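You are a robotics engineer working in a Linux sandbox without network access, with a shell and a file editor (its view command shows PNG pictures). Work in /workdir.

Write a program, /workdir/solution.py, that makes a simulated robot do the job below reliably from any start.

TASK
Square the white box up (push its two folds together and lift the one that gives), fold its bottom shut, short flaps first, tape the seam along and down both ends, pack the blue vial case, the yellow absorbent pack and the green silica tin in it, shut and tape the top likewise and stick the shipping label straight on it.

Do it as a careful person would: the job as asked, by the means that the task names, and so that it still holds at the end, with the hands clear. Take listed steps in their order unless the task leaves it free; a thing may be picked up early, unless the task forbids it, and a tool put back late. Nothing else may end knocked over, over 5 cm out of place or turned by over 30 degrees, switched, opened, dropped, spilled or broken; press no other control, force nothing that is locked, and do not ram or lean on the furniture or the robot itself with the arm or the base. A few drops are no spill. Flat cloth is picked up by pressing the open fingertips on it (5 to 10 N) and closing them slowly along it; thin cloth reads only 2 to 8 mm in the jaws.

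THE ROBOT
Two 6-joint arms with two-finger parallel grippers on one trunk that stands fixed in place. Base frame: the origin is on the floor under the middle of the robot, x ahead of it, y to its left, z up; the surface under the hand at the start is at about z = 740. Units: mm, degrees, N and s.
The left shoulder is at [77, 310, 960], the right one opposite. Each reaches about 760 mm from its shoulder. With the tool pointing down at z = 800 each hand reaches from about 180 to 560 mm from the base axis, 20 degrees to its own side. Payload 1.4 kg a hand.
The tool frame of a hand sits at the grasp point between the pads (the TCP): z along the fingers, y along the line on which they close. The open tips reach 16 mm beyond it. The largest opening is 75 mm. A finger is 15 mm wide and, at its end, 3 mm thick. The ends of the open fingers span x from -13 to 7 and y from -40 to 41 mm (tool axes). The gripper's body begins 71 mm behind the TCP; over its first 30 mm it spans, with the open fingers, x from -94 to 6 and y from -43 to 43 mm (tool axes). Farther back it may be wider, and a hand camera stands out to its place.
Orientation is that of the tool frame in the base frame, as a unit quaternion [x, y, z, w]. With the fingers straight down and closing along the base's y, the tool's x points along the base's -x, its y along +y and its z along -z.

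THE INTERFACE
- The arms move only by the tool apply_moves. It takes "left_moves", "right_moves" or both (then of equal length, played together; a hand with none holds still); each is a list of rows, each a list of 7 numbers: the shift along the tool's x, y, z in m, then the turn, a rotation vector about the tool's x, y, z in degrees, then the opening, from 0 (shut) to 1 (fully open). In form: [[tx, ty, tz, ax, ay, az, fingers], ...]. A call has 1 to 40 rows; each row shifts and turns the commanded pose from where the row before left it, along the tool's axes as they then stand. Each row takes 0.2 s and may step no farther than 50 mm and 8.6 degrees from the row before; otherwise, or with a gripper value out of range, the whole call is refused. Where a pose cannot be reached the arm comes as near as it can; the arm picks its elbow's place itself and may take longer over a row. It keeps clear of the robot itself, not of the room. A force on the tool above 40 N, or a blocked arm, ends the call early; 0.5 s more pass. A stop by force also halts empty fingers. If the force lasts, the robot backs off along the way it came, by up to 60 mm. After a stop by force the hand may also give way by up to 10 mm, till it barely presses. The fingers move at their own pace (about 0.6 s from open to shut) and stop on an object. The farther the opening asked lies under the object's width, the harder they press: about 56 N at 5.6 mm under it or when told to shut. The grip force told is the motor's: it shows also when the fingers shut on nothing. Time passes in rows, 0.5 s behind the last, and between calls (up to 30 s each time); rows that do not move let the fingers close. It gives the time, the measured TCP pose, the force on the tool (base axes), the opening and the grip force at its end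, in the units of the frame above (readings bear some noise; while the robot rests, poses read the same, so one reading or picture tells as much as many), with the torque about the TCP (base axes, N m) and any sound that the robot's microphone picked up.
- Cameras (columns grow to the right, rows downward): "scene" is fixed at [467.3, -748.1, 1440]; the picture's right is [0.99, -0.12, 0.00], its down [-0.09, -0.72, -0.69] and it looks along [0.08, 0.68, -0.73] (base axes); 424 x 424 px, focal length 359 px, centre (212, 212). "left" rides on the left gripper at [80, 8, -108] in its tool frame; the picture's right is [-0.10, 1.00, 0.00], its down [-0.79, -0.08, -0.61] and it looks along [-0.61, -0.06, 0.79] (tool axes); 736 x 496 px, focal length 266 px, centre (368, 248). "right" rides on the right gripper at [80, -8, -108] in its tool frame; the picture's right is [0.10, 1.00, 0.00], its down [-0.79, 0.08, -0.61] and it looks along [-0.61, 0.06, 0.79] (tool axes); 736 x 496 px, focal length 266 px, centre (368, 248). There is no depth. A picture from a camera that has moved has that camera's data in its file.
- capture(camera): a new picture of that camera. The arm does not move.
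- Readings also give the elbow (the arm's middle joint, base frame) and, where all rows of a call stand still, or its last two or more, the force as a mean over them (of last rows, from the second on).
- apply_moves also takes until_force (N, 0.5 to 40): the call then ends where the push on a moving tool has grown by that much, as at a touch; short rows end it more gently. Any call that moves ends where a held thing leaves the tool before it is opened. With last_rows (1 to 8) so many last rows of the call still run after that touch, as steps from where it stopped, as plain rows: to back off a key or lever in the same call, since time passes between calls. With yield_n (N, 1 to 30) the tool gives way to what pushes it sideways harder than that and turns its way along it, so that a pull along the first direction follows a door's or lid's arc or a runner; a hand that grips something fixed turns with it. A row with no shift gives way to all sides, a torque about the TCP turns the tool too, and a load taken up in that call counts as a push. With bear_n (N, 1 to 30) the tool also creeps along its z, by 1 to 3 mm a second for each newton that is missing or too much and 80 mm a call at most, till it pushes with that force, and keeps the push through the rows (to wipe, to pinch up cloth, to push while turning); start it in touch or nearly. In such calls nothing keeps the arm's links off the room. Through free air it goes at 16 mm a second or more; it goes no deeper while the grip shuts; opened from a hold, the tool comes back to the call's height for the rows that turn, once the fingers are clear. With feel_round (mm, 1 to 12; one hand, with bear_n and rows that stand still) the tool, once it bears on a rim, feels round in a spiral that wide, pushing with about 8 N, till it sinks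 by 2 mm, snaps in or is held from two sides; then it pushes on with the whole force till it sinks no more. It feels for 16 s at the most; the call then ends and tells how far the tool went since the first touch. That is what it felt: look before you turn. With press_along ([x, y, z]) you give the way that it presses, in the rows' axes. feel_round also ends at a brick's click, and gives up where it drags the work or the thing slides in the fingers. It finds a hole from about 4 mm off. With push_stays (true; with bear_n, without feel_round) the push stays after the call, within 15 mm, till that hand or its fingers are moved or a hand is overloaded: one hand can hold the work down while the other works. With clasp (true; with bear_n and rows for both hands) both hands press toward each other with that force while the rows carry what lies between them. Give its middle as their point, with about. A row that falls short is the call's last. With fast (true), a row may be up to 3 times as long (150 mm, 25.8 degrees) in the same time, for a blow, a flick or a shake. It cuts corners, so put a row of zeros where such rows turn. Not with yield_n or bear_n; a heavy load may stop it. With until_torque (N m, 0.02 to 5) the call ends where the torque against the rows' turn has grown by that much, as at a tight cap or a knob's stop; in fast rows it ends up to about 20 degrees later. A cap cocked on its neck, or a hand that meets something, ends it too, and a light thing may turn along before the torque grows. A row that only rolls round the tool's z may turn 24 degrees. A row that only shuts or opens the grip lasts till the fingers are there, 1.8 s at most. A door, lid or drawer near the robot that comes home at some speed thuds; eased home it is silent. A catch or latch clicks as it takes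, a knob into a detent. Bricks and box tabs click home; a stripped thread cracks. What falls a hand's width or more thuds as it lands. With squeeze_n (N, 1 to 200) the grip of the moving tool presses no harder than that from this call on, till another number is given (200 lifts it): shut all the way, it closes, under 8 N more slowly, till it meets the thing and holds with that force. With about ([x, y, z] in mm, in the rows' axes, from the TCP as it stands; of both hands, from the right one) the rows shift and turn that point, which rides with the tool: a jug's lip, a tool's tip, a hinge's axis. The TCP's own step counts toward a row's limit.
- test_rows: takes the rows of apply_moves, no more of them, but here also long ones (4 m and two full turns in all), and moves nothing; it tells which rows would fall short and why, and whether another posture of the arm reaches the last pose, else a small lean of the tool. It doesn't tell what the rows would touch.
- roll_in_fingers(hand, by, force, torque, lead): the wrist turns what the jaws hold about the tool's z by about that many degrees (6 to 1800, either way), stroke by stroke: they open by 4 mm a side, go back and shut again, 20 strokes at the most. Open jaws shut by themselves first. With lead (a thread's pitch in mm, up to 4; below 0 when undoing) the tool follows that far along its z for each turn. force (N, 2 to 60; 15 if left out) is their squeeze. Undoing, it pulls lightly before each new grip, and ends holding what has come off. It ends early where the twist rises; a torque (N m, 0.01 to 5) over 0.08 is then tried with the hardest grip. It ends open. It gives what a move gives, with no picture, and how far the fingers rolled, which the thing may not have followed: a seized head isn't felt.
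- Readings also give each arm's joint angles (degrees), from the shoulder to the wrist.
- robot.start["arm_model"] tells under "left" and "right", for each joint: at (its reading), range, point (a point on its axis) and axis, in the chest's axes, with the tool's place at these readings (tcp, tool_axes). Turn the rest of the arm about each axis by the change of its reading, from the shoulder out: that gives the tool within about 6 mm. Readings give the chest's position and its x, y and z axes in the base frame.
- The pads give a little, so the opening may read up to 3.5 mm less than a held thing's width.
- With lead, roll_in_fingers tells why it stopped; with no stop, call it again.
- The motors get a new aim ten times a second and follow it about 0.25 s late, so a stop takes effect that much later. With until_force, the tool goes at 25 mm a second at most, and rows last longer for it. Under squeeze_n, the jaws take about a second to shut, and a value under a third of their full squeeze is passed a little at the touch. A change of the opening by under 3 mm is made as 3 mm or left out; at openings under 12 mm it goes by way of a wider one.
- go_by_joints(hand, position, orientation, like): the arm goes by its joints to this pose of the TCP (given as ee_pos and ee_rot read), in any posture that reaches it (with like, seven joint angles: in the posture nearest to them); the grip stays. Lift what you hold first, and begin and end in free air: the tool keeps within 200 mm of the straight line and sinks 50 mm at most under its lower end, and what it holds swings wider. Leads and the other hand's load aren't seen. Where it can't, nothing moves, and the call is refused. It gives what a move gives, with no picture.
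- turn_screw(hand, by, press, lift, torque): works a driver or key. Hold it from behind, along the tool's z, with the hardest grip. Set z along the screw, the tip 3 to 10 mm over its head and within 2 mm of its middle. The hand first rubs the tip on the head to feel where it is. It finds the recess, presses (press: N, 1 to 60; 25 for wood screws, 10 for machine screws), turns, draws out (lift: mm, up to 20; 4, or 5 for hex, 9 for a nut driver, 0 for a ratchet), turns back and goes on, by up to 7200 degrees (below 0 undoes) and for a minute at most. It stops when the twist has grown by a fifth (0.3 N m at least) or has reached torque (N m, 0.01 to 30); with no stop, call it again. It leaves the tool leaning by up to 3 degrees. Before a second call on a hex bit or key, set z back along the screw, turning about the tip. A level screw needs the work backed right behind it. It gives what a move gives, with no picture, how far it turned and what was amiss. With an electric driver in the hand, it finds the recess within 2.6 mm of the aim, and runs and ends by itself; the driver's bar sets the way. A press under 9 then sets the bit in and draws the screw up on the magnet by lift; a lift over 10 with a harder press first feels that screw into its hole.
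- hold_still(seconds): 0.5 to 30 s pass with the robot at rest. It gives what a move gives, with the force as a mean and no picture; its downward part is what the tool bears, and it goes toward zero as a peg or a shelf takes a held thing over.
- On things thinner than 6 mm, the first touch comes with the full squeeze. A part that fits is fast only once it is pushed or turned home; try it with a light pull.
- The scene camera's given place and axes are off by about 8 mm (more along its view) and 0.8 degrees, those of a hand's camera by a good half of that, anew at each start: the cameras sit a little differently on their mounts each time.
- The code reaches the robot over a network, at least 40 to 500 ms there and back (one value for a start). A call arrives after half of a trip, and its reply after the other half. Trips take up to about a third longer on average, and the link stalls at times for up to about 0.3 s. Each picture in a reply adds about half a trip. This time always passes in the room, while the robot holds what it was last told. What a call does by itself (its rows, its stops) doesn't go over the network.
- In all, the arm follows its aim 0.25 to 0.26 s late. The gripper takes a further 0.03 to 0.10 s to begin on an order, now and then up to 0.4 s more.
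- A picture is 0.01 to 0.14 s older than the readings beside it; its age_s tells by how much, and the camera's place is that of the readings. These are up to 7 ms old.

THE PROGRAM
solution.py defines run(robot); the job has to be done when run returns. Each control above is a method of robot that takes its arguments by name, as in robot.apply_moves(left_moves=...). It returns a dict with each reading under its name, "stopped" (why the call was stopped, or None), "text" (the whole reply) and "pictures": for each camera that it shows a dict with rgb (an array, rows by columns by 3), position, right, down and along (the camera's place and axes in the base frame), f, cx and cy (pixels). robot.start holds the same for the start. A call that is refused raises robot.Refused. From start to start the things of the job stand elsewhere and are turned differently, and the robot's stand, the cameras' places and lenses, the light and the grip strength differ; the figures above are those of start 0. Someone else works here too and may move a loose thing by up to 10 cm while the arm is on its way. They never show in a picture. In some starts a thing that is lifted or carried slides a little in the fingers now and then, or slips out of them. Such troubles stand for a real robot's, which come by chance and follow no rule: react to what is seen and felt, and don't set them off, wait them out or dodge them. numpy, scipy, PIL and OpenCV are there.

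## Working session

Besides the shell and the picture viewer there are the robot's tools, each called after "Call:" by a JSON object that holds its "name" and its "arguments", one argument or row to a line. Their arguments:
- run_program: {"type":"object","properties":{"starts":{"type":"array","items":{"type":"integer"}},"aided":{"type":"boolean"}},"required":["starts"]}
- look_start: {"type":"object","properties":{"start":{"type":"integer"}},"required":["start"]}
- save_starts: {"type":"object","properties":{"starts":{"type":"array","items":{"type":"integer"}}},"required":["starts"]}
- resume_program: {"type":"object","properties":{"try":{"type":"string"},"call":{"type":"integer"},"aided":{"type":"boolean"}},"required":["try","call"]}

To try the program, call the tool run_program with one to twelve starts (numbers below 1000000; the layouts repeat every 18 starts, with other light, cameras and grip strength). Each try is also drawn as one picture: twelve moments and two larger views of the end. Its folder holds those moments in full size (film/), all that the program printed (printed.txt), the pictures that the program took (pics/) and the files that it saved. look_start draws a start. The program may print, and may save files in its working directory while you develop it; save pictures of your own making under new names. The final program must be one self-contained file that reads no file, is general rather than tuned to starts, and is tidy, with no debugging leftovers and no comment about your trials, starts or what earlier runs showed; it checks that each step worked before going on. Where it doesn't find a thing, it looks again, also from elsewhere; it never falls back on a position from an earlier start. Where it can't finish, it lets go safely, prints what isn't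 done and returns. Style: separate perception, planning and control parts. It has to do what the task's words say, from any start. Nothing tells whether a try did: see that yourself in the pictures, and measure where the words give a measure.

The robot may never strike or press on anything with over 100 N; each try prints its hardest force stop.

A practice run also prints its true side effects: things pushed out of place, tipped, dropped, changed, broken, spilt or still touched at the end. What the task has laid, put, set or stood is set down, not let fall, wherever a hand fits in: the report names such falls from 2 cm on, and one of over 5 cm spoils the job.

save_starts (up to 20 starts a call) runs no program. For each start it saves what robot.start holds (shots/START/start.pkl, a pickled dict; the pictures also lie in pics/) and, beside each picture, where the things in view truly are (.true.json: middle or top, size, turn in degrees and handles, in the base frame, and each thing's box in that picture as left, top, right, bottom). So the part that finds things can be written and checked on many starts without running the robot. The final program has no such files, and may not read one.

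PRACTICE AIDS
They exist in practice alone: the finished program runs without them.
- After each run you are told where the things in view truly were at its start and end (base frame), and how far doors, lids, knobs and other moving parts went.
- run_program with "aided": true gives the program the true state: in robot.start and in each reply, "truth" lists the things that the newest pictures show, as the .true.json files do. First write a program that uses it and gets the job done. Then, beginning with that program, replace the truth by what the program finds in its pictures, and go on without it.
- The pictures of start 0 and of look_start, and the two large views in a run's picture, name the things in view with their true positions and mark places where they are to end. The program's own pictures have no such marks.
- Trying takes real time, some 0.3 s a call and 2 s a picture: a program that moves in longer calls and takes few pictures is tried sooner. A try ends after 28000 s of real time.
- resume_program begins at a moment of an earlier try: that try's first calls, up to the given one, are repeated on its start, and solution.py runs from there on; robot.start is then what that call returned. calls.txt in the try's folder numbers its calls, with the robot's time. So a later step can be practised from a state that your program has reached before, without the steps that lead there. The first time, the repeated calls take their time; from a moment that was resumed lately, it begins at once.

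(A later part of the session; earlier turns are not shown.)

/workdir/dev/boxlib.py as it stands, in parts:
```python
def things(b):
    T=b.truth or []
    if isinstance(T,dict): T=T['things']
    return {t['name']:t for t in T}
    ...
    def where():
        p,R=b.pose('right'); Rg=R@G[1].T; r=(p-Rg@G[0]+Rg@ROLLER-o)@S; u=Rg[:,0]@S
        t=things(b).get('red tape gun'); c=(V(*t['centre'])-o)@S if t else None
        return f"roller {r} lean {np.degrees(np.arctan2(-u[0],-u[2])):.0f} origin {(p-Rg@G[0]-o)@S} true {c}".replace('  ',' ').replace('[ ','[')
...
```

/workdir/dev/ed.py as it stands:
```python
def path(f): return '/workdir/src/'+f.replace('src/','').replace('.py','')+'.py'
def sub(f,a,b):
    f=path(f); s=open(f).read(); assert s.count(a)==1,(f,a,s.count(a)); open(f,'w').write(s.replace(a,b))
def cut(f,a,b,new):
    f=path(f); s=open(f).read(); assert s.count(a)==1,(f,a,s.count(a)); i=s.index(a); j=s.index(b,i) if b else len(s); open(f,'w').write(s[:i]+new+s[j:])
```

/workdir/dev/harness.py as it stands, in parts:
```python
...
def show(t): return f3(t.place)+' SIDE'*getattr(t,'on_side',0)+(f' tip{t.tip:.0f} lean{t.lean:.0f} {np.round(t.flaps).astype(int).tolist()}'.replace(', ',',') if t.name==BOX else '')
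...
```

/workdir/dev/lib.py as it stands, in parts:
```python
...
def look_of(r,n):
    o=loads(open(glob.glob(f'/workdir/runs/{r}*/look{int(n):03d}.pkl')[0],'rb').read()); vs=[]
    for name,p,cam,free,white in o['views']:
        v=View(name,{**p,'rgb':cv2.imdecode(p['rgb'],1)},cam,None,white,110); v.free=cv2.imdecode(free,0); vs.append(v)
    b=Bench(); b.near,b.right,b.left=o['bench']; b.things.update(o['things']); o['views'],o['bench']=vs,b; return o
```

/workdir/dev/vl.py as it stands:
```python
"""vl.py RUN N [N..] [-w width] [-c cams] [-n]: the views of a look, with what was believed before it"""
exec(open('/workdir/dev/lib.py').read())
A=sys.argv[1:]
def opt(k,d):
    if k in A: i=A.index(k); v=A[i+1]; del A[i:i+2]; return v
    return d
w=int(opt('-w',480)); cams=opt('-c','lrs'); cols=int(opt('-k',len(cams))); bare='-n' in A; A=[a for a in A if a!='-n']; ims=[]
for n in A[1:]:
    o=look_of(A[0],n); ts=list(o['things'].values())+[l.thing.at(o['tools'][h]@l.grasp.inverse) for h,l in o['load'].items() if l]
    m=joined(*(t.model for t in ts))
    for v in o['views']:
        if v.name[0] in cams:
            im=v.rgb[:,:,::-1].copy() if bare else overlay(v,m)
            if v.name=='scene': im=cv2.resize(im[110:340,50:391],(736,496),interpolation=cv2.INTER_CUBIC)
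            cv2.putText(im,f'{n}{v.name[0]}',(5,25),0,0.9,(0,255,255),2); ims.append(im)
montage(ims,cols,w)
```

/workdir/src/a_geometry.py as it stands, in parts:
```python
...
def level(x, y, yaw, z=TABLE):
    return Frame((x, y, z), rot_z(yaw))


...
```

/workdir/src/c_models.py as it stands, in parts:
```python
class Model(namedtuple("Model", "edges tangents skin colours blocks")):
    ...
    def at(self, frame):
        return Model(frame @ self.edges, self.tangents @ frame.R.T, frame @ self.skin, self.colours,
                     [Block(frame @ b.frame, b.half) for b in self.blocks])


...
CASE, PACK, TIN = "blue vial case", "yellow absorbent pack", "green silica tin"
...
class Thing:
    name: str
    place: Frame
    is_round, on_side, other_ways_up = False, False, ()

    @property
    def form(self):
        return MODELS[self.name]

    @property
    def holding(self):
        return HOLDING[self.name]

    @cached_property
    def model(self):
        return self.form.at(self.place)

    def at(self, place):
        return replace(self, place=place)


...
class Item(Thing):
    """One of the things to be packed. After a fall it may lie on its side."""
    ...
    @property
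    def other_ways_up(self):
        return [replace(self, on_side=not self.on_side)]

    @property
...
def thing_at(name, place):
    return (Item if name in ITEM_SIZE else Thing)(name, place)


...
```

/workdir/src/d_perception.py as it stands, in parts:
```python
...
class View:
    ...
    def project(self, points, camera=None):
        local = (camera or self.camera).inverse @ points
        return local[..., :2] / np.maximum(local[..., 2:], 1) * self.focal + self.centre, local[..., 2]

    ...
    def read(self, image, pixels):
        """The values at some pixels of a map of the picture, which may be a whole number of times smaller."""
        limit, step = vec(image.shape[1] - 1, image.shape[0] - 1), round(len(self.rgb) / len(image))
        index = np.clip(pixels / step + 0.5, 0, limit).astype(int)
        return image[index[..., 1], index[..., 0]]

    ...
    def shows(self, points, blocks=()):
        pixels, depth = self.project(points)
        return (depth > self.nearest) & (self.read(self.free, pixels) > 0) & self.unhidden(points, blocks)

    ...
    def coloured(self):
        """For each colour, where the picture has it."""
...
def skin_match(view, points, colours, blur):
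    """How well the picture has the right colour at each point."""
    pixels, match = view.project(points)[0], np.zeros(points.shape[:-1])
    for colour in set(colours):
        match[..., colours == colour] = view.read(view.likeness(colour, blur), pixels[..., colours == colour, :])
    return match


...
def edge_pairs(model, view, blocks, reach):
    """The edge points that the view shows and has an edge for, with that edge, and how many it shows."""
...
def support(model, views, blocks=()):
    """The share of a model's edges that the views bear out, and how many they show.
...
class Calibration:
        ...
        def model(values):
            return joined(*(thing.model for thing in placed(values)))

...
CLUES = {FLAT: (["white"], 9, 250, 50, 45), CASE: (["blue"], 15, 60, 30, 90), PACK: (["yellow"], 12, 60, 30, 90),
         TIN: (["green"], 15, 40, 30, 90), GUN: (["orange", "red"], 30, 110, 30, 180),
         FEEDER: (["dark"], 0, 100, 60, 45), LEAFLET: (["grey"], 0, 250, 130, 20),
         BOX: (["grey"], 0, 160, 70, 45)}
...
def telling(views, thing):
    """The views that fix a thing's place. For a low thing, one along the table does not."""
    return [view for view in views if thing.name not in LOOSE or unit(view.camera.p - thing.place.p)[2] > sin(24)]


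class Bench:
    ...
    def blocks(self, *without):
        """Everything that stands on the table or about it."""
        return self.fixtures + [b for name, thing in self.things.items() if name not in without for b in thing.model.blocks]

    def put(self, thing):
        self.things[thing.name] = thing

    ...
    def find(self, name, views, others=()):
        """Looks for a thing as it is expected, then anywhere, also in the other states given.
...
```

Call:
{"name": "resume_program", "arguments": {
  "try": "097_start16",
  "call": 183,
  "aided": true
}}

```text
start 16: the program ran to its end; ended at 542 s after 84 calls; force stops 0; side effects: none; picture: runs/099_start16/film.png
truly, at the start (base frame, mm): blue vial case middle [437.0, 341.0, 759.0], turned -73.0 degrees; white box inside top [447.0, -62.0, 818.0], turned -107.0 degrees; yellow absorbent pack middle [385.0, 146.0, 755.0], turned 150.0 degrees; green silica tin middle [390.0, -367.0, 758.0], turned -58.0 degrees; shipping label middle [706.0, 212.0, 815.0], turned -106.0 degrees; white box back bottom flap middle [360.0, -193.0, 751.0], turned to 0.0 degrees (shut 90.0, open 0.0); white box front bottom flap middle [404.0, -49.0, 742.0], turned to 0.0 degrees (shut 90.0, open 0.0); white box right bottom flap middle [354.0, -227.0, 744.0], turned to -0.0 degrees (shut 90.0, open 0.0); white box left bottom flap middle [419.0, -17.0, 748.0], turned to 0.0 degrees (shut 90.0, open 0.0); white box back wall middle [445.0, -219.0, 751.0], turned to 178.0 degrees (shut 90.0, open 0.0); white box right wall middle [435.0, -252.0, 744.0], turned to 2.0 degrees (shut 90.0, open 0.0); white box left wall middle [500.0, -42.0, 748.0], turned to 2.0 degrees (shut 90.0, open 0.0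); white box back top flap middle [530.0, -245.0, 751.0], turned to 0.0 degrees (shut 90.0, open 0.0); white box right top flap middle [516.0, -277.0, 744.0], turned to -0.0 degrees (shut 90.0, open 0.0); white box front top flap middle [574.0, -102.0, 742.0], turned to 0.0 degrees (shut 90.0, open 0.0); white box left top flap middle [581.0, -67.0, 748.0], turned to 0.0 degrees (shut 90.0, open 0.0)
truly, at the end (base frame, mm): white box middle [423.0, -245.0, 866.0], turned -41.0 degrees; blue vial case middle [437.0, 341.0, 759.0], turned -73.0 degrees; white box inside top [473.0, -186.0, 911.0], turned -41.0 degrees; yellow absorbent pack middle [381.0, 475.0, 755.0], turned 93.0 degrees; green silica tin middle [371.0, -490.0, 758.0], turned -60.0 degrees; shipping label middle [706.0, 212.0, 815.0], turned -106.0 degrees; white box front bottom flap middle [443.0, -221.0, 940.0], turned to 53.1 degrees (shut 90.0, open 0.0); white box back bottom flap middle [508.0, -156.0, 940.0], turned to 53.1 degrees (shut 90.0, open 0.0); white box left bottom flap middle [419.0, -142.0, 914.0], turned to 88.8 degrees (shut 90.0, open 0.0); white box right bottom flap middle [532.0, -235.0, 914.0], turned to 88.8 degrees (shut 90.0, open 0.0); white box back wall middle [528.0, -132.0, 866.0], turned to 92.6 degrees (shut 90.0, open 0.0); white box left wall middle [391.0, -115.0, 866.0], turned to 87.4 degrees (shut 90.0, open 0.0); white box right wall middle [560.0, -261.0, 866.0], turned to 87.4 degrees (shut 90.0, open 0.0); white box front top flap middle [424.0, -244.0, 778.0], turned to 1.5 degrees (shut 90.0, open 0.0); white box left top flap middle [391.0, -116.0, 782.0], turned to 0.2 degrees (shut 90.0, open 0.0); white box right top flap middle [560.0, -262.0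, 782.0], turned to -0.1 degrees (shut 90.0, open 0.0)
truly, parts that move: white box back bottom flap turns from 90 (shut) to 0 (open) degrees: 0 at the start, 0 to 90.3 on the way, 53.1 at the end; white box front bottom flap turns from 90 (shut) to 0 (open) degrees: 0 at the start, 0 to 90.3 on the way, 53.1 at the end; white box right bottom flap turns from 90 (shut) to 0 (open) degrees: -0 at the start, -0 to 90.1 on the way, 88.8 at the end; white box left bottom flap turns from 90 (shut) to 0 (open) degrees: 0 at the start, 0 to 90 on the way, 88.8 at the end; white box back wall turns from 90 (shut) to 0 (open) degrees: 178 at the start, 90.6 to 178 on the way, 92.6 at the end; white box right wall turns from 90 (shut) to 0 (open) degrees: 2 at the start, 2 to 89.4 on the way, 87.4 at the end; white box left wall turns from 90 (shut) to 0 (open) degrees: 2 at the start, 2 to 89.4 on the way, 87.4 at the end; white box back top flap turns from 90 (shut) to 0 (open) degrees: 0 at the start, 0 to 0 on the way, 0 at the end
 rb88
l2 (484,-175,137) z866 tip180 wall89 fb48 bb48 lb87 rb87
l3 (484,-175,137) z866 tip180 wall89 fb48 bb47 lb87 rb87
  [198] box (490,-170,138) tip0 lean-0 [90,90,37,66] T (484,-175,137) z866 tip180 wall89 fb48 bb47 lb87 rb87 2s
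 folding_long  w0.3 0s  
--- (0, 9, 0)
f (483,-178,137) z866 tip180 wall88 fb90 bb90 lb90 rb90
l1 (483,-178,137) z866 tip180 wall88 fb63 bb70 lb89 rb89
l2 (483,-178,137) z866 tip180 wall88 fb50 bb53 lb88 rb88
l3 (483,-178,137) z866 tip180 wall88 fb50 bb50 lb88 rb88
  [210] box (488,-173,138) tip0 lean1 [90,90,43,67] T (483,-178,137) z866 tip180 wall88 fb50 bb50 lb88 rb88 2s
 folding_long  w0.3 0s  
--- (0, -9, 0)
f (484,-178,137) z866 tip180 wall87 fb90 bb90 lb90 rb90
l1 (484,-179,137) z866 tip180 wall87 fb71 bb64 lb90 rb90
l2 (482,-180,137) z866 tip180 wall87 fb52 bb52 lb89 rb89
l3 (482,-180,137) z866 tip180 wall87 fb52 bb52 lb89 rb89
  [222] box (489,-174,139) tip0 lean1 [90,90,41,49] T (482,-180,137) z866 tip180 wall87 fb52 bb52 lb89 rb89 2s
 folding_long  w0.4 0s  
--- (0, 0, -6)
f (488,-175,137) z866 tip180 wall87 fb90 bb90 lb90 rb90 ft-5
l1 (484,-179,138) z866 tip180 wall87 fb72 bb73 lb89 rb89
l2 (482,-182,137) z866 tip180 wall87 fb52 bb53 lb89 rb89
l3 (482,-182,137) z866 tip180 wall87 fb52 bb52 lb89 rb89
  [234] box (487,-177,138) tip0 lean1 [90,90,44,89] T (482,-182,137) z866 tip180 wall87 fb52 bb52 lb89 rb89 2s
 folding_long  w0.3 0s  
--- (0, 0, 6)
f (478,-186,138) z866 tip180 wall87 fb90 bb90 lb90 rb90
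l1 (480,-184,137) z866 tip180 wall87 fb61 bb64 lb90 rb90
l2 (480,-184,137) z866 tip180 wall87 fb53 bb53 lb90 rb90
l3 (480,-184,137) z866 tip180 wall87 fb53 bb53 lb90 rb90
  [246] box (485,-179,139) tip0 lean1 [90,90,44,68] T (480,-184,137) z866 tip180 wall87 fb53 bb53 lb90 rb90 2s
 folding_long  w0.5 0s  
--- (0, 9, -6)
f (482,-182,138) z866 tip180 wall87 fb90 bb90 lb90 rb90 ft-5
l1 (478,-186,138) z866 tip180 wall87 fb69 bb75 lb89 rb89
l2 (476,-187,138) z866 tip180 wall87 fb53 bb58 lb89 rb89
l3 (476,-187,138) z866 tip180 wall87 fb53 bb53 lb89 rb89
  [258] l case NOT FOUND, guess (440,350,-72) T (437,341,-73) z759 1s
  [258] box (483,-182,139) tip0 lean1 [90,90,45,61] T (476,-187,138) z866 tip180 wall87 fb53 bb53 lb89 rb89 2s
 folding_long  w1.0 0s  
--- (0, -9, -6)
f (476,-189,138) z866 tip180 wall87 fb90 bb90 lb90 rb90
l1 (476,-187,138) z866 tip180 wall87 fb73 bb68 lb89 rb89
l2 (476,-188,138) z866 tip180 wall87 fb56 bb53 lb89 rb89
l3 (476,-188,138) z866 tip180 wall87 fb53 bb53 lb89 rb89
== 99 call 267 t=541
END cpu 21
```

```bash
cd /workdir && grep -n "^def \|^class \|^[A-Z_, ]* = " src/d_perception.py; sed -n '/^def edge_evidence/,/^def fit_across/p' src/d_perception.py | head -5; sed -n '/^SURE/,/^def fit_across/p' src/d_perception.py
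```

```text
7:CAMERAS = (*HANDS, "scene")
10:TINTS = {"table": (31, 13, 0.17, 0.44), "orange": (27, 9, 0.48, 1), "yellow": (46, 9, 0.42, 1),
14:def smeared(image, blur):
20:class View:
145:def edge_match(view, points, tangents, blur):
153:def skin_match(view, points, colours, blur):
161:def agreement(model, views, blocks=(), blur=1):
171:def nudged(frame, values):
175:def search(form, guess, reach, turn, views, blocks=()):
200:def edge_pairs(model, view, blocks, reach):
209:def refine(build, spreads, views, blocks=()):
226:def robust_step(misfit, values, spreads, scale):
239:LIKELY, SURE = 0.56, 0.78
242:def support(model, views, blocks=()):
258:def share_coloured(points, colour, views, blocks):
265:def locate(form, guess, reach, turn, views, blocks=()):
272:def fit_thing(guess, reach, turn, views, blocks):
278:def fit_carton(guess, reach, turn, views, blocks):
298:def fit_across(model, direction, views, blocks):
305:def slide_in_jaws(hub, view):
323:ARM_SPREADS = vec(0.7, 0.6, 0.6, 1.5, 2, 2.5, 0.8, 0.8, 1.5, 0.3, 0.3, 0.3)
324:STRAY_SPREADS = vec(1.2, 1.2, 1.2, 0.18, 0.18, 0.18)
327:def adjusted(frame, values):
331:def align_camera(views, model, spreads, blocks=()):
355:def mount_from_fingers(hand, views):
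362:def matched_rays(views):
377:class Calibration:
439:def white_of(views):
453:GRID_X, GRID_Y = np.arange(220, 900, 5), np.arange(-760, 800, 5)
454:GRID = np.array(list(product(GRID_X, GRID_Y, [TABLE]))).reshape(len(GRID_X), len(GRID_Y), 3)
457:CLUES = {FLAT: (["white"], 9, 250, 50, 45), CASE: (["blue"], 15, 60, 30, 90), PACK: (["yellow"], 12, 60, 30, 90),
463:def colour_map(views, colours, height):
474:def telling(views, thing):
479:class Bench:
564:class Eyes:
```

```bash
cd /workdir && sed -n '/^class Bench/,$p' src/d_perception.py; export OMP_NUM_THREADS=1; python dev/vl.py 099_start16 198 234 -w 480 -c lrs
```

```text
class Bench:
    """What is known of the table and of the things on it."""

    def __init__(self):
        self.things = {}
        self.near, self.right, self.left = GRID_X[0], GRID_Y[0], GRID_Y[-1]

    @property
    def table(self):
        return block((self.near + 400, (self.left + self.right) / 2, TABLE - 50), (800, self.left - self.right, 100))

    @property
    def fixtures(self):
        """The trunk, and the wall that may stand at the table's left edge."""
        return [*TRUNK, block((self.near + 200, self.left + 90, TABLE + 400), (1400, 200, 1000))]

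    def blocks(self, *without):
        """Everything that stands on the table or about it."""
        return self.fixtures + [b for name, thing in self.things.items() if name not in without for b in thing.model.blocks]

    def put(self, thing):
        self.things[thing.name] = thing

    def inset(self, points):
        """How far points lie inside the table's edges."""
        x, y = points[..., 0], points[..., 1]
        return np.minimum(x - self.near, np.minimum(y - self.right, self.left - y))

    def measure_table(self, views):
        bare = colour_map(views, ["table"], 0) > 0.45
        rows, columns = np.flatnonzero(bare.sum(1) > 30), np.flatnonzero(bare.sum(0) > 12)
        if not len(rows) or not len(columns):
            raise Trouble("the table is not to be seen")
        self.near, self.right, self.left = GRID_X[rows[0]], GRID_Y[columns[0]], GRID_Y[columns[-1]]

    def spot(self, name, views):
        """Where on the table the thing's colours show best, if anywhere."""
        colours, height, width = CLUES[name][:3]
        within = self.inset(GRID) > 25 * (name in (FEEDER, LEAFLET, BOX))
        if name in (FLAT, BOX, LEAFLET):
            within &= (GRID[..., 0] > 700) if name == LEAFLET else (GRID[..., 0] < 640)
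        share = cv2.GaussianBlur(colour_map(views, colours, height) * within, (0, 0), width / 15)
        return GRID.reshape(-1, 3)[share.argmax()] if share.max() > 0.2 else None

    def find(self, name, views, others=()):
        """Looks for a thing as it is expected, then anywhere, also in the other states given.

        Tells whether it was found.
        """
        blocks, known = self.blocks(name), self.things.get(name)

        def guesses():
            if known:
                yield [(known, 0, 0), *((thing, 20, 8) for thing in (known, *others))]
                yield [(thing, 105, 25) for thing in (known, *others)]
            spot = self.spot(name, views)
            if spot is not None:
                place = level(750 if name == LEAFLET else spot[0], spot[1], known.place.yaw if known else 0)
                likeliest = known or thing_at(name, place)
                yield [(thing.at(place), *CLUES[name][3:]) for thing in (likeliest, *others, *likeliest.other_ways_up)]

        best, most = None, 0
        for group in guesses():
            for guess, reach, turn in group:
                if not telling(views, guess):
                    continue
                thing = fit_thing(guess, reach, turn, telling(views, guess), blocks)
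                share, shown = support(thing.model, telling(views, thing), blocks)
                if share > LIKELY and (share - 0.45) * shown > 1.1 * most:
                    best, most, sure = thing, (share - 0.45) * shown, share > SURE
            if best and sure:
                break
        if best:
            self.put(best)
        return bool(best)

    def review(self, views, *without):
        """Finds anew the things that the views show to have left their places."""
        for name, thing in list(self.things.items()):
            if name not in without and name in LOOSE:
                share, shown = support(thing.model, telling(views, thing), self.blocks(name))
                if shown > 25 and share < LIKELY:
                    self.find(name, views)


class Eyes:
    """Takes pictures and knows where the cameras truly are."""

    def __init__(self, robot, arms):
        self.robot, self.arms = robot, arms
        self.mounts = {hand: camera_mount(hand) for hand in HANDS}
        self.white = {name: np.ones(3) for name in CAMERAS}
        self.scene = None

    def look(self, *names, hiding=HANDS):
        """Views from the cameras named, or from all, without the parts in which the hiding arms show."""
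        robot = balls(*(arm_shape(hand, self.arms.joints(hand), self.arms.width(hand) / FULL_OPENING)
                        for hand in hiding))
        views = []
        for name in names or CAMERAS:
            picture = self.robot.capture(camera=name)["pictures"][name]
            if name in HANDS:
                camera = self.arms.tool(name) @ self.mounts[name]
            else:
                camera = self.scene or Frame(picture["position"], axes(picture["along"], picture["right"]))
            views.append(View(name, picture, camera, robot, self.white[name]))
        return views

    def calibrate(self, views, readings, bench):
        """From the survey's views and the joint readings that go with those of the hands."""
        of = {name: [view for view in views if view.name == name] for name in CAMERAS}
        self.white = {name: white_of(of[name]) for name in CAMERAS}
        for view in views:
            view.white = self.white[view.name]
        close = [view for view in views if view.name in HANDS]
        fit = Calibration(close, readings, {hand: mount_from_fingers(hand, of[hand]) for hand in HANDS})
        fit.fit_features()
        spots = {name: bench.spot(name, close) for name in (FLAT, *ITEM_SIZE)}
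        rough = [fit_thing(thing_at(name, level(*spot[:2], 0)), *CLUES[name][3:], close[::3], TRUNK)
                 for name, spot in spots.items() if spot is not None]
        if not rough:
            raise Trouble("neither the box nor what goes in it is to be seen")
        for thing in fit.fit_things(rough):
            bench.put(thing)
        self.mounts = {hand: fit.result(hand)[1] for hand in HANDS}
        self.arms.recalibrate({hand: fit.result(hand)[0] for hand in HANDS})
        bench.measure_table(close)
        for name in (*LOOSE, LEAFLET, FLAT):
            if not bench.find(name, close):
                bench.things.pop(name, None)
        known = joined(*(thing.model for thing in bench.things.values()))
        self.scene = align_camera(of["scene"], known, vec(6, 6, 10, 0.7, 0.7, 0.7), TRUNK)
```

View /workdir/v/a.png

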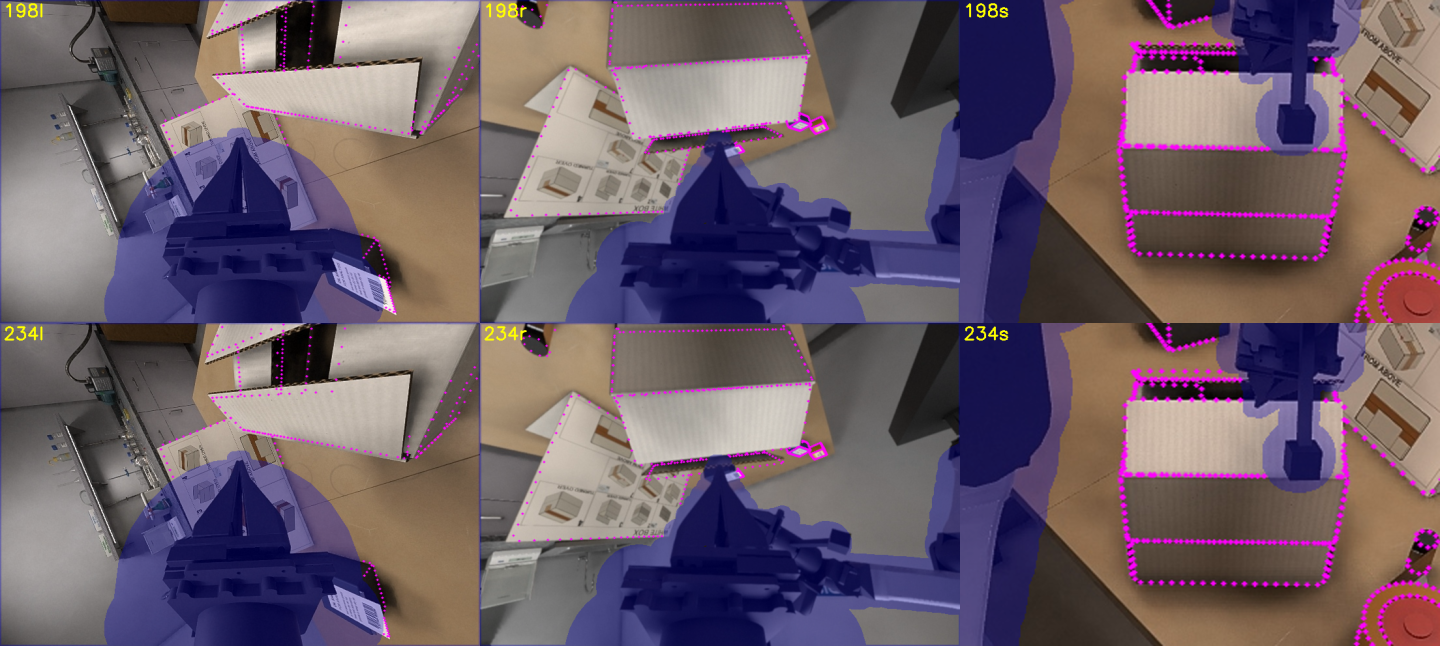

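```bash
cd /workdir && sed -n '145,322p' src/d_perception.py; for r in runs/09[67]_*; do grep -A2 "folding_long" $r/log.txt | grep " box " | sed -n '2p;4p' | cut -c1-130; done
```

```text
def edge_match(view, points, tangents, blur):
    """How well the picture has an edge, running the same way, at each point."""
    pixels = view.project(points)[0]
    x, y = np.moveaxis(unit(view.project(points + tangents)[0] - pixels + 1e-9), -1, 0)
    field = view.read(view.edge_field(blur), pixels)
    return np.minimum(field[..., 0] * (x * x - y * y) + field[..., 1] * 2 * x * y, 1)


def skin_match(view, points, colours, blur):
    """How well the picture has the right colour at each point."""
    pixels, match = view.project(points)[0], np.zeros(points.shape[:-1])
    for colour in set(colours):
        match[..., colours == colour] = view.read(view.likeness(colour, blur), pixels[..., colours == colour, :])
    return match


def agreement(model, views, blocks=(), blur=1):
    """A score by which to choose among models of the same thing."""
    blocks, total = [*model.blocks, *blocks], 0.0
    for view in views:
        edges, skin = view.shows(model.edges, blocks), view.shows(model.skin, blocks)
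        total += (edge_match(view, model.edges[edges], model.tangents[edges], blur) - 0.2).sum()
        total += np.minimum(skin_match(view, model.skin[skin], model.colours[skin], blur), 0.2).sum()
    return total


def nudged(frame, values):
    return frame @ Frame((values[0], values[1], 0), rot_z(values[2]))


def search(form, guess, reach, turn, views, blocks=()):
    """The frame, shifted and turned in its own plane from a guess, in which a form suits the views best."""
    random, placed = np.random.default_rng(0), form.at(guess)
    blocks = [*placed.blocks, *blocks]
    seen = [(view, *(random.permutation(np.flatnonzero(view.unhidden(points, blocks)))[:most]
                     for points, most in ((placed.edges, 120), (placed.skin, 60)))) for view in views]

    def score(trials, blur):
        turns, total = np.array([rot_z(-angle) for angle in trials[:, 2]]) @ guess.R.T, np.zeros(len(trials))
        places = (guess @ (trials * vec(1, 1, 0)))[:, None]
        for view, edges, skin in seen:
            total += edge_match(view, places + form.edges[edges] @ turns, form.tangents[edges] @ turns, blur).sum(1)
            total += skin_match(view, places + form.skin[skin] @ turns, form.colours[skin], blur).sum(1)
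        return total

    limits = vec(reach, reach, turn)
    width = limits / 4
    trials = np.vstack([ZERO, random.uniform(-1, 1, (200 + 8 * int(reach + turn), 3)) * limits])
    for blur in (7, 4, 4, 2, 1):
        best = trials[np.argsort(-score(trials, blur))[:10]]
        trials = np.vstack([best, np.repeat(best, 16, 0) + random.normal(0, 1, (160, 3)) * width])
        width = width / 2
    return nudged(guess, best[0])


def edge_pairs(model, view, blocks, reach):
    """The edge points that the view shows and has an edge for, with that edge, and how many it shows."""
    shown = np.flatnonzero(view.shows(model.edges, [*model.blocks, *blocks]))
    if not len(shown):
        return shown, np.zeros((0, 2)), np.zeros((0, 2)), 0
    pixels, across, found = view.crossings(model.edges[shown], model.tangents[shown], reach)
    return shown[found], pixels[found], across[found], len(shown)


def refine(build, spreads, views, blocks=()):
    """Fits the numbers that build a model, all nought at first, to the edges in the views."""
    values = np.zeros(len(spreads))
    for reach in (6, 4, 3):
        model = build(values)
        pairs = [(view, *edge_pairs(model, view, blocks, reach)[:3]) for view in views]
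        slopes = np.dstack([build(values + step * 0.1).edges - model.edges for step in np.eye(len(values))]) * 10

        def misfit(change):
            edges = model.edges + slopes @ change
            return np.concatenate([((view.project(edges[index])[0] - pixels) * across).sum(1)
                                   for view, index, pixels, across in pairs])

        values = values + robust_step(misfit, values, spreads, reach / 2.5)
    return values


def robust_step(misfit, values, spreads, scale):
    """The change of the values that makes the misfits small, giving large ones little weight."""
    count, base = len(values), misfit(0 * values)
    slopes = np.column_stack([misfit(step * 0.01) - base for step in np.eye(count)]) * 100
    prior, change = 1 / np.asarray(spreads, float) ** 2, np.zeros(count)
    for _ in range(6):
        weights = 0.15 / (1 + ((base + slopes @ change) / scale) ** 2) ** 2
        change = -np.linalg.solve(slopes.T * weights @ slopes + np.diag(prior),
                                  slopes.T @ (weights * base) + prior * values)
    return change


# The shares of a model's edges that must be found in the views to accept it, and to look no further.
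LIKELY, SURE = 0.56, 0.78


def support(model, views, blocks=()):
    """The share of a model's edges that the views bear out, and how many they show.

    The share is none if its colours are amiss; grey does not count, as it takes on the table's tint in the shade.
    """
    blocks, misses, shown, likeness = [*model.blocks, *blocks], [], 0, []
    for view in views:
        index, pixels, across, count = edge_pairs(model, view, blocks, 4)
        misses += list(np.abs(((view.project(model.edges[index])[0] - pixels) * across).sum(1)))
        shown += count
        skin = view.shows(model.skin, blocks) & (model.colours != "grey")
        likeness += list(skin_match(view, model.skin[skin], model.colours[skin], 1))
    found = np.clip((4.0 - np.array(misses)) / 2.8, 0, 1).sum()
    return found / max(shown, 25) * (np.sum(likeness) >= 0.3 * len(likeness)), shown


def share_coloured(points, colour, views, blocks):
    """The share of the points, as often as they are seen, that have a colour; None if hardly any is seen."""
    seen = np.concatenate([view.read(view.coloured[colour], view.project(points[view.shows(points, blocks)])[0])
                           for view in views])
    return seen.mean() if len(seen) > len(points) / 3 else None


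def locate(form, guess, reach, turn, views, blocks=()):
    found = search(form, guess, reach, turn, views, blocks) if reach else guess
    if reach > 40 or turn > 30:
        found = search(form, found, 20, 15, views, blocks)
    return nudged(found, refine(lambda values: form.at(nudged(found, values)), (8, 8, 8), views, blocks))


def fit_thing(guess, reach, turn, views, blocks):
    if guess.name == BOX:
        return fit_carton(guess, reach, turn, views, blocks)
    return guess.at(locate(guess.form, guess.place, reach, 1 if guess.is_round else turn, views, blocks))


def fit_carton(guess, reach, turn, views, blocks):
    """The box near a guess, with the lean of its walls and the angles of the flaps that are in doubt."""
    def best(cartons):
        return max(cartons, key=lambda carton: agreement(carton.model, views, blocks)
                   - 0.15 * np.abs(np.subtract(carton.flaps, guess.flaps)).sum())

    loose = not guess.bottom_shut and guess.flaps != SHUT
    leans = guess.lean + (vec(-24, -12, 0, 12, 24) if loose and guess.tip == 90 else vec(0))
    cartons = [replace(guess, lean=lean) for lean in leans]
    found = best(c.at(locate(c.form, c.place, reach, turn, views, blocks)) for c in cartons)
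    for flap in guess.in_doubt:
        found = best(found.folded(angle, flap) for angle in range(-11, 96, 4))

    def build(values):
        return replace(found, place=nudged(found.place, values), lean=found.lean + values[3] * loose,
                       flaps=tuple(found.flaps + values[4:] * np.isin(range(4), guess.in_doubt)), in_doubt=())

    return build(refine(lambda values: build(values).model, (6, 6, 4, 4, 4, 4, 4, 4), views, blocks))


def fit_across(model, direction, views, blocks):
    """How far in a direction a model has to be shifted to suit the views, if it does so anywhere near."""
    shifted = {shift: model.at(Frame(direction * shift)) for shift in range(-22, 23)}
    best = max(shifted, key=lambda shift: agreement(shifted[shift], views, blocks, 2))
    return best if support(shifted[best], views, blocks)[0] > LIKELY else None


def slide_in_jaws(hub, view):
    """How far the red hub of the tape gun is seen to lie from the frame in which it is expected."""
    patches = cv2.findContours(view.coloured["red"].astype(np.uint8), cv2.RETR_EXTERNAL, cv2.CHAIN_APPROX_NONE)[0]
    if not patches:
        return np.inf
    rim, eye = cv2.convexHull(max(patches, key=cv2.contourArea))[:, 0], hub.inverse @ view.camera
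    rays = view.rays(rim[rim[:, 1] > 6]) @ eye.R.T
    if len(rays) < 8:
        return np.inf
    x, y, _ = (eye.p - rays * eye.p[2] / rays[:, 2:]).T
    a, b, c = np.linalg.lstsq(np.column_stack([2 * x, 2 * y, 1 + 0 * x]), x * x + y * y, rcond=None)[0]
    return np.linalg.norm(eye.p + (vec(a, b, 0) - eye.p) * HUB_RADIUS / np.sqrt(a * a + b * b + c))


# --- calibration ----------------------------------------------------------------------

# How far an arm's joint readings and its camera's place and turn may be off, and how much
# further the camera may stray in any one posture.
  [599] box (495,-182,131) tip0 lean0 [90,90,32,33] T (494,-198,130) z792 tip0 wall90 bb90 rb90 rt87 bt33 lt86 ft35 3s
  [186] box (467,-210,125) tip0 lean1 [90,90,47,64] T (460,-220,123) z866 tip180 wall89 fb48 lb88 bb49 rb88 5s
  [201] box (457,-219,130) tip0 lean1 [90,90,40,45] T (464,-220,128) z866 tip180 wall89 lb88 fb47 bb48 rb88 3s
  [479] box (618,-7,140) tip0 lean0 [90,90,37,36] T (626,-13,139) z822 tip28 wall90 lb90 fb90 rb90 lt86 ft40 bt46 rt87 5s
  [197] box (455,-219,130) tip0 lean2 [90,90,45,52] T (454,-228,128) z866 tip180 wall89 bb48 fb48 lb88 rb88 5s
  [514] box (481,-185,131) tip0 lean0 [90,90,49,53] T (483,-196,131) z792 tip0 wall89 bb90 fb90 rb90 bt48 ft48 lt88 rt88 4s
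  [205] box (459,-215,127) tip0 lean1 [90,90,37,52] T (452,-222,126) z866 tip180 wall89 lb87 fb47 bb48 rb87 5s
  [489] box (488,-185,133) tip0 lean0 [90,90,37,53] T (484,-191,133) z792 tip0 wall90 fb90 bb90 lt87 ft48 bt47 rb90 rt87 5s
  [465] box (494,-185,131) tip0 lean0 [90,90,29,60] T (498,-177,132) z792 tip0 wall90 bb90 rb90 fb90 lb90 bt31 lt85 ft31 rt87 4s
  [200] box (454,-219,128) tip0 lean2 [90,90,40,69] T (446,-224,127) z866 tip180 wall89 bb48 fb48 lb88 rb88 3s
  [739] box (496,-181,129) tip0 lean0 [90,90,35,32] T (494,-192,129) z792 tip0 wall89 bb90 rb90 fb90 bt32 rt88 lt86 ft35 2s
  [187] box (507,-165,134) tip0 lean3 [90,90,39,46] T (514,-167,132) z866 tip180 wall87 lb89 fb48 bb48 rb89 3s
  [465] box (499,-163,132) tip0 lean0 [90,90,47,89] T (508,-165,132) z792 tip0 wall90 fb90 bb90 rb90 lt87 ft48 bt48 rt88 2s
  [164] box (494,-160,138) tip0 lean1 [90,90,41,57] T (502,-158,137) z866 tip180 wall89 bb48 fb48 lb88 rb88 3s
  [469] box (496,-151,134) tip0 lean0 [90,90,46,88] T (504,-146,136) z792 tip0 wall89 bb90 fb90 rb90 bt48 ft48 lt87 rt87 5s
  [197] box (502,-166,139) tip0 lean0 [90,90,41,61] T (504,-176,137) z866 tip180 wall90 bb48 lb87 rb87 fb48 3s
  [455] box (501,-174,133) tip0 lean0 [90,90,41,62] T (503,-184,132) z792 tip0 wall90 bb90 rb90 fb90 bt48 rt87 lt87 ft48 2s
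  [168] box (492,-168,141) tip0 lean2 [90,90,45,61] T (489,-178,139) z866 tip180 wall88 bb48 rb89 lb89 fb48 6s
  [428] box (492,-170,133) tip0 lean0 [90,90,45,53] T (488,-179,133) z792 tip0 wall89 bb90 rb90 fb90 bt48 rt88 lt87 ft48 4s
```

```bash
cd /workdir && export OMP_NUM_THREADS=1; grep -n "a tin\|packing" runs/097_start7/log.txt | head -24 | cut -c1-140; python dev/vl.py 097_start7 356 360 -w 480 -c lrs
```

```text
7:  [47] ca tin (354,-458,-29) T (345,-464,-124) z758 0s
90: packing  w6.3 2s  feeder/0@take2=6
98: packing ->(431,59,125) w1.2 2s  
102: packing ->(428,57,122) w1.4 2s  
106: packing  w1.9 0s  
113:   pack the green silica tin
114: packing  w1.2 0s  
115:  [356] ca tin (350,-459,-80) SIDE T (345,-464,-124) z758 0s
116: packing  w0.5 0s  
118:  [360] ca tin (352,-458,-81) T (345,-464,-124) z758 0s
119: packing  w1.2 0s  
120:  [364] ca tin (351,-458,-82) SIDE T (345,-464,-124) z758 0s
121: packing  w0.5 0s  
122:  [368] ca tin (354,-458,-82) T (345,-464,-124) z758 0s
123:A try failed, as the green silica tin does not stay where it is.
126: packing  w1.2 0s  
127:  [382] ca tin (350,-459,-75) SIDE T (345,-464,-124) z758 0s
128: packing  w0.5 0s  
129:  [386] ca tin (353,-458,-76) T (345,-464,-124) z758 0s
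130: packing  w1.2 0s  
131:  [390] ca tin (351,-456,-90) SIDE T (345,-464,-124) z758 0s
132: packing  w0.5 0s  
133:  [394] ca tin (356,-463,-172) SIDE T (345,-464,-124) z758 0s
134:A try failed, as the green silica tin does not stay where it is.
```

View /workdir/v/a.png

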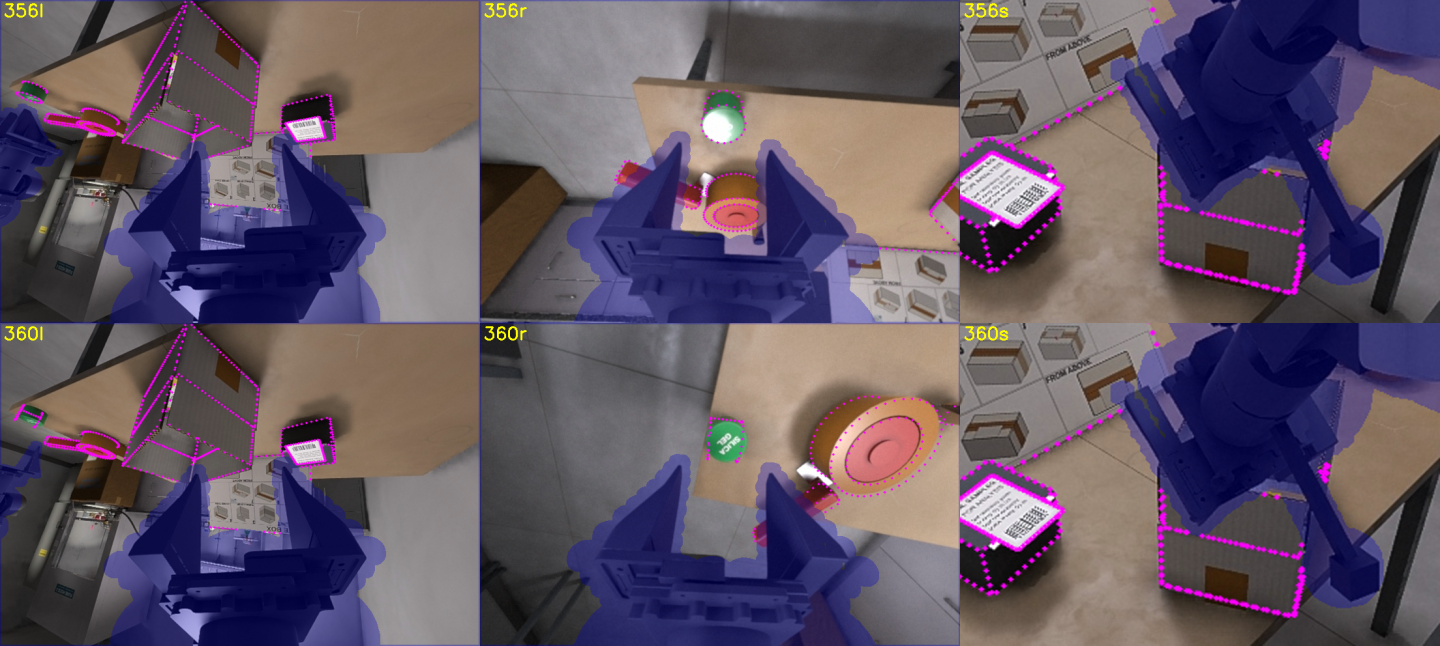

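```bash
cd /workdir && sed -n '7,143p' src/d_perception.py; cat dev/lib.py | cut -c1-200 | head -50
```

```text
CAMERAS = (*HANDS, "scene")

# Hue, its half range, and the least and greatest saturation, after white balance.
TINTS = {"table": (31, 13, 0.17, 0.44), "orange": (27, 9, 0.48, 1), "yellow": (46, 9, 0.42, 1),
         "red": (2, 14, 0.36, 1), "green": (138, 25, 0.25, 1), "blue": (225, 20, 0.36, 1)}


def smeared(image, blur):
    """A blurred copy, no finer than it need be."""
    step = 1 + blur // 2
    return cv2.GaussianBlur(image, (0, 0), blur)[::step, ::step].astype(np.float16)


class View:
    """A picture, with the frame of its camera (right, down, along) and the robot's place in it."""

    def __init__(self, name, picture, camera, robot, white, nearest=110):
        self.name, self.picture, self.rgb = name, picture, picture["rgb"]
        self.camera, self.white, self.nearest = camera, white, nearest
        self.focal, self.centre = picture["f"], vec(picture["cx"], picture["cy"]) - 0.5
        self.free = np.ones(self.rgb.shape[:2], np.uint8)
        for contour in self._contours(robot.centres, robot.radii + 6) if robot else ():
            cv2.fillConvexPoly(self.free, contour.astype(np.int32), 0)
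        self.free = cv2.erode(self.free, np.ones((5, 5), np.uint8), borderValue=0)
        self._maps = {}

    def _contours(self, centres, radii):
        """The outlines in the picture of those balls that lie wholly before the camera."""
        ahead = self.project(centres)[1] > radii + 6
        sight, radii = centres[ahead] - self.camera.p, radii[ahead, None]
        across = unit(np.cross(sight, self.camera.R[:, 0]))
        spread = radii / np.sqrt(1 - (radii / np.linalg.norm(sight, axis=1, keepdims=True)) ** 2)
        rims = [centres[ahead] + spread * (across * cos(angle) + np.cross(unit(sight), across) * sin(angle))
                for angle in range(0, 360, 15)]
        return self.project(np.stack(rims, axis=1))[0]

    def project(self, points, camera=None):
        local = (camera or self.camera).inverse @ points
        return local[..., :2] / np.maximum(local[..., 2:], 1) * self.focal + self.centre, local[..., 2]

    def rays(self, pixels):
        """Directions in the camera's own axes."""
        pixels = np.atleast_2d(pixels)
        return unit(np.column_stack([(pixels - self.centre) / self.focal, np.ones(len(pixels))]))

    def read(self, image, pixels):
        """The values at some pixels of a map of the picture, which may be a whole number of times smaller."""
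        limit, step = vec(image.shape[1] - 1, image.shape[0] - 1), round(len(self.rgb) / len(image))
        index = np.clip(pixels / step + 0.5, 0, limit).astype(int)
        return image[index[..., 1], index[..., 0]]

    def unhidden(self, points, blocks):
        """Which points no block hides."""
        shown = np.ones(len(points), bool)
        reach = 1 - 3.0 / np.linalg.norm(points - self.camera.p, axis=1)
        for frame, half in blocks:
            start = frame.inverse @ self.camera.p
            step = frame.inverse @ points - start + 1e-9
            half = np.maximum(half - 1.0, 0.01)
            a, b = (-half - start) / step, (half - start) / step
            enter, leave = np.minimum(a, b).max(1), np.maximum(a, b).min(1)
            shown &= ~((enter < leave) & (enter < reach) & (leave > 0))
        return shown

    def shows(self, points, blocks=()):
        pixels, depth = self.project(points)
        return (depth > self.nearest) & (self.read(self.free, pixels) > 0) & self.unhidden(points, blocks)

    @cached_property
    def coloured(self):
        """For each colour, where the picture has it."""
        smooth = cv2.GaussianBlur((self.rgb / self.white).astype(np.float32), (0, 0), 0.8)
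        hue, saturation, value = cv2.split(cv2.cvtColor(smooth, cv2.COLOR_RGB2HSV))
        value /= np.percentile(value, 97)
        masks = {"white": (saturation < 0.15) & (value > 0.68), "dark": value < 0.38, "pale": value > 0.58,
                 "grey": (saturation < 0.17) & (value > 0.2)}
        for colour, (middle, span, low, high) in TINTS.items():
            apart = np.abs(hue - middle)
            masks[colour] = ((np.minimum(apart, 360 - apart) < span) & (value > 0.1)
                             & (saturation > low) & (saturation <= high))
        return {colour: mask & (self.free > 0) for colour, mask in masks.items()}

    @cached_property
    def tones(self):
        """The picture on a scale on which steps in the shade count nearly as much as lit ones."""
        return cv2.GaussianBlur(np.log(self.rgb.astype(np.float32) + 40), (0, 0), 0.7)

    def likeness(self, colour, blur):
        """1 on this colour, -1 on bare table, 0 where the picture tells nothing."""
        if (colour, blur) not in self._maps:
            self._maps[colour, blur] = smeared(self.coloured[colour].astype(np.float32) - self.coloured["table"], blur)
        return self._maps[colour, blur]

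    def edge_field(self, blur):
        """The edges of the picture, smeared out, as vectors at twice their direction."""
        if blur not in self._maps:
            dx, dy = (cv2.Sobel(self.tones, -1, *order) / 8 for order in ((1, 0), (0, 1)))
            field = np.dstack([(dy * dy - dx * dx).mean(2), -2 * (dx * dy).mean(2)])
            power = np.linalg.norm(field, axis=2)
            strongest = cv2.dilate(power, np.ones((5, 5), np.uint8))
            field *= (self.free / (strongest + 0.02 ** 2))[..., None] * np.hypot(1, 1.1 * blur)
            self._maps[blur] = smeared(field, blur)
        return self._maps[blur]

    def crossings(self, points, tangents, reach):
        """Looks across each edge of a model for the edge in the picture.

        Gives where it is, the direction across it, and whether one was found.
        """
        pixels = self.project(points)[0]
        along = unit(self.project(points + tangents)[0] - pixels + 1e-9)
        across = along[:, ::-1] * (1, -1)
        steps = np.arange(-reach - 1, reach + 1.01, 0.5)
        profile = 0
        for beside in (-1.5, 0, 1.5):
            where = (pixels + along * beside)[:, None] + across[:, None] * steps[:, None]
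            profile += cv2.remap(self.tones, where.astype(np.float32), None, cv2.INTER_LINEAR,
                                 borderMode=cv2.BORDER_REPLICATE) / 3
        slope = np.sqrt(((profile[:, 2:] - profile[:, :-2]) ** 2).mean(2))
        before, here, after = slope[:, :-2], slope[:, 1:-1], slope[:, 2:]
        worth = np.where((here >= before) & (here > after) & (here > 0.014),
                         np.sqrt(here) * np.exp(-(steps[2:-2] / reach) ** 2), 0)
        best = np.arange(len(points)), worth.argmax(1)
        fraction = (after - before)[best] / (2 * (2 * here - before - after)[best] + 1e-9)
        offset = steps[2:-2][best[1]] + 0.5 * np.clip(fraction, -1, 1)
        return pixels + across * offset[:, None], across, worth[best] > 0

    @cached_property
    def features(self):
        sift = cv2.SIFT_create(1200, contrastThreshold=0.02)
        points, words = sift.detectAndCompute(cv2.cvtColor(self.rgb, cv2.COLOR_RGB2GRAY), self.free)
        if words is None:
            return np.zeros((0, 3)), np.zeros((0, 128))
        return self.rays(np.array([p.pt for p in points]) - 0.25), np.sqrt(words / words.sum(1, keepdims=True))


# --- fitting models to views ----------------------------------------------------------
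import pickle,glob,time,sys
for f in sorted(glob.glob('/workdir/src/[a-y]_*.py')): exec(compile(open(f).read(),f,'exec'))
exec(open('/workdir/dev/harness.py').read())
np.set_printoptions(precision=1,suppress=True,linewidth=200)
def given(p): return Frame(p['position'],np.column_stack([p['right'],p['down'],p['along']]))
def mkview(p,white=np.ones(3)):
    c=p['cam']; robot=balls(*(arm_shape(h,p['q'][h],p['w'][h]/75) for h in HANDS))
    return View(c,p,given(p) if c=='scene' else tool_at(c,p['q'][c])@camera_mount(c),robot,white,110)
def truth_of(log):
    T={}
    for p in log:
        t=p['truth'] or []; t=t['things'] if isinstance(t,dict) else t
        for x in t: T[x['name']]=x
    return T
def true_frames(T):
    o={}
    for n,k,d in ((CASE,CASE,0),(PACK,PACK,0),(TIN,TIN,0),(GUN,'red tape gun',0),(FEEDER,'label feeder',90)):
        if k in T: o[n]=level(*T[k]['centre'][:2],T[k]['yaw']+d)
    if GUN in o: o[GUN]=o[GUN]@Frame((37.5,8.5,0))
    if 'white box' in T: o[FLAT]=level(*T['white box']['centre'][:2],T['white box']['yaw']+90)@Frame((0,-75,0))
    if 'box leaflet' in T: o[LEAFLET]=level(*T['box leaflet']['centre'][:2],T['box leaflet']['yaw']+90)@Frame((-96.5,0,0))
    return o
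def overlay(view,model,blocks=(),scale=1):
    im=cv2.resize(view.rgb[:,:,::-1],None,fx=scale,fy=scale,interpolation=cv2.INTER_CUBIC); m=cv2.resize(view.free,im.shape[1::-1])==0; im[m]=(im[m]*0.7+[60,0,0]).astype(np.uint8)
    s=view.shows(model.edges,[*model.blocks,*blocks]); u=(view.project(model.edges[s])[0]+.5)*scale-.5
    for x in u: cv2.circle(im,tuple((x*16).astype(int).tolist()),20,(255,0,255),-1,cv2.LINE_AA,4)
    return im
def montage(ims,cols,w=None,name='a'):
    if w: ims=[cv2.resize(i,(w,int(i.shape[0]*w/i.shape[1])),interpolation=cv2.INTER_AREA) for i in ims]
    H=max(i.shape[0] for i in ims); W=max(i.shape[1] for i in ims); ims=[cv2.copyMakeBorder(i,0,H-i.shape[0],0,W-i.shape[1],0) for i in ims]; ims+=[ims[0]*0]*(-len(ims)%cols)
    cv2.imwrite(f'/workdir/v/{name}.png',np.vstack([np.hstack(ims[i:i+cols]) for i in range(0,len(ims),cols)]))
def diff(a,b,period=360): return np.r_[(a.p-b.p)[:2],wrap(a.yaw-b.yaw,period)]

def look_of(r,n):
    o=loads(open(glob.glob(f'/workdir/runs/{r}*/look{int(n):03d}.pkl')[0],'rb').read()); vs=[]
    for name,p,cam,free,white in o['views']:
        v=View(name,{**p,'rgb':cv2.imdecode(p['rgb'],1)},cam,None,white,110); v.free=cv2.imdecode(free,0); vs.append(v)
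    b=Bench(); b.near,b.right,b.left=o['bench']; b.things.update(o['things']); o['views'],o['bench']=vs,b; return o
```

```bash
cd /workdir && export OMP_NUM_THREADS=1; cat > dev/t1.py <<'E'
import sys; sys.path.insert(0,'dev'); from lib import *
for n in (356,382,390):
    o=look_of('097_start7',n); t=Item(TIN,level(354,-458,0))
    for v in telling(o['views'],t):
        m=t.model; bl=[*m.blocks,*o['bench'].blocks(TIN)]; s=v.shows(m.skin,bl); px=v.project(m.skin[s])[0]
        print(n,v.name,s.sum(),skin_match(v,m.skin[s],m.colours[s],1).sum(),'white',v.read(v.coloured['white'],px).sum(),'pale',v.read(v.coloured['pale'],px).sum(),support(m,[v],o['bench'].blocks(TIN)))
    print(v.read(v.rgb,px)[::4].tolist())
E
python dev/t1.py
```

```text
356 right 49 11.645934343338013 white 28 pale 42 (np.float64(0.0), 29)
356 scene 0 0.0 white 0 pale 0 (np.float64(0.0), 0)
[]
382 right 49 11.541887700557709 white 28 pale 42 (np.float64(0.0), 30)
382 scene 0 0.0 white 0 pale 0 (np.float64(0.0), 0)
[]
390 right 49 12.525863647460938 white 28 pale 42 (np.float64(0.0), 30)
390 scene 0 0.0 white 0 pale 0 (np.float64(0.0), 0)
[]
```

```bash
cd /workdir && export OMP_NUM_THREADS=1; cat > dev/t.py <<'E'
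from ed import *
cut('d_perception','def support(model','def share_coloured','''def support(model, views, blocks=()):
    """The share of a model's edges that the views bear out, and how many they show.

    The share is none if its colours are amiss. Grey does not count, as it takes on the table's tint in the shade,
    and white counts little against a colour, as it may be glare.
    """
    blocks, misses, shown, likeness, wanted = [*model.blocks, *blocks], [], 0, 0.0, 0.0
    for view in views:
        index, pixels, across, count = edge_pairs(model, view, blocks, 4)
        misses += list(np.abs(((view.project(model.edges[index])[0] - pixels) * across).sum(1)))
        shown += count
        skin = view.shows(model.skin, blocks) & (model.colours != "grey")
        likeness += skin_match(view, model.skin[skin], model.colours[skin], 1).sum()
        wanted += np.where(view.read(view.coloured["white"], view.project(model.skin[skin])[0]), 0.08, 0.3).sum()
    found = np.clip((4.0 - np.array(misses)) / 2.8, 0, 1).sum()
    return found / max(shown, 25) * (likeness >= wanted), shown


''')
sub('d_perception','''                likeliest = known or thing_at(name, place)
                yield [(thing.at(place), *CLUES[name][3:]) for thing in (likeliest, *others, *likeliest.other_ways_up)]
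''','''                states = (known, *others) if known else thing_at(name, place).ways_up
                yield [(thing.at(place), *CLUES[name][3:]) for thing in states]
''')
sub('c_models','''    is_round, on_side, other_ways_up = False, False, ()

''','''    is_round, on_side = False, False

    @property
    def ways_up(self):
        return [self]

''')
sub('c_models','''    def other_ways_up(self):
        return [replace(self, on_side=not self.on_side)]
''','''    def ways_up(self):
        return [replace(self, on_side=on_side) for on_side in (False, True)]
''')
E
PYTHONPATH=dev python dev/t.py; grep -n "other_ways_up" src/*.py dev/harness.py; cat > dev/t1.py <<'E'
import sys; sys.path.insert(0,'dev'); from lib import *
for n in (356,360,382,390,394):
    for known in (True,False):
        o=look_of('097_start7',n); b=o['bench']
        if known: b.put(Item(TIN,level(354,-458,0)))
        else: b.things.pop(TIN)
        print(n,known,b.find(TIN,o['views']) and show(b.things[TIN]))
E
python dev/t1.py
```

```text
356 True (356,-458,0)
356 False (350,-459,-79) SIDE
360 True (352,-458,0)
360 False (352,-458,-0)
382 True (357,-457,0)
382 False (350,-458,-80) SIDE
390 True (356,-457,0)
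390 False (356,-457,-1)
394 True (354,-457,0)
394 False (355,-457,-1)
```

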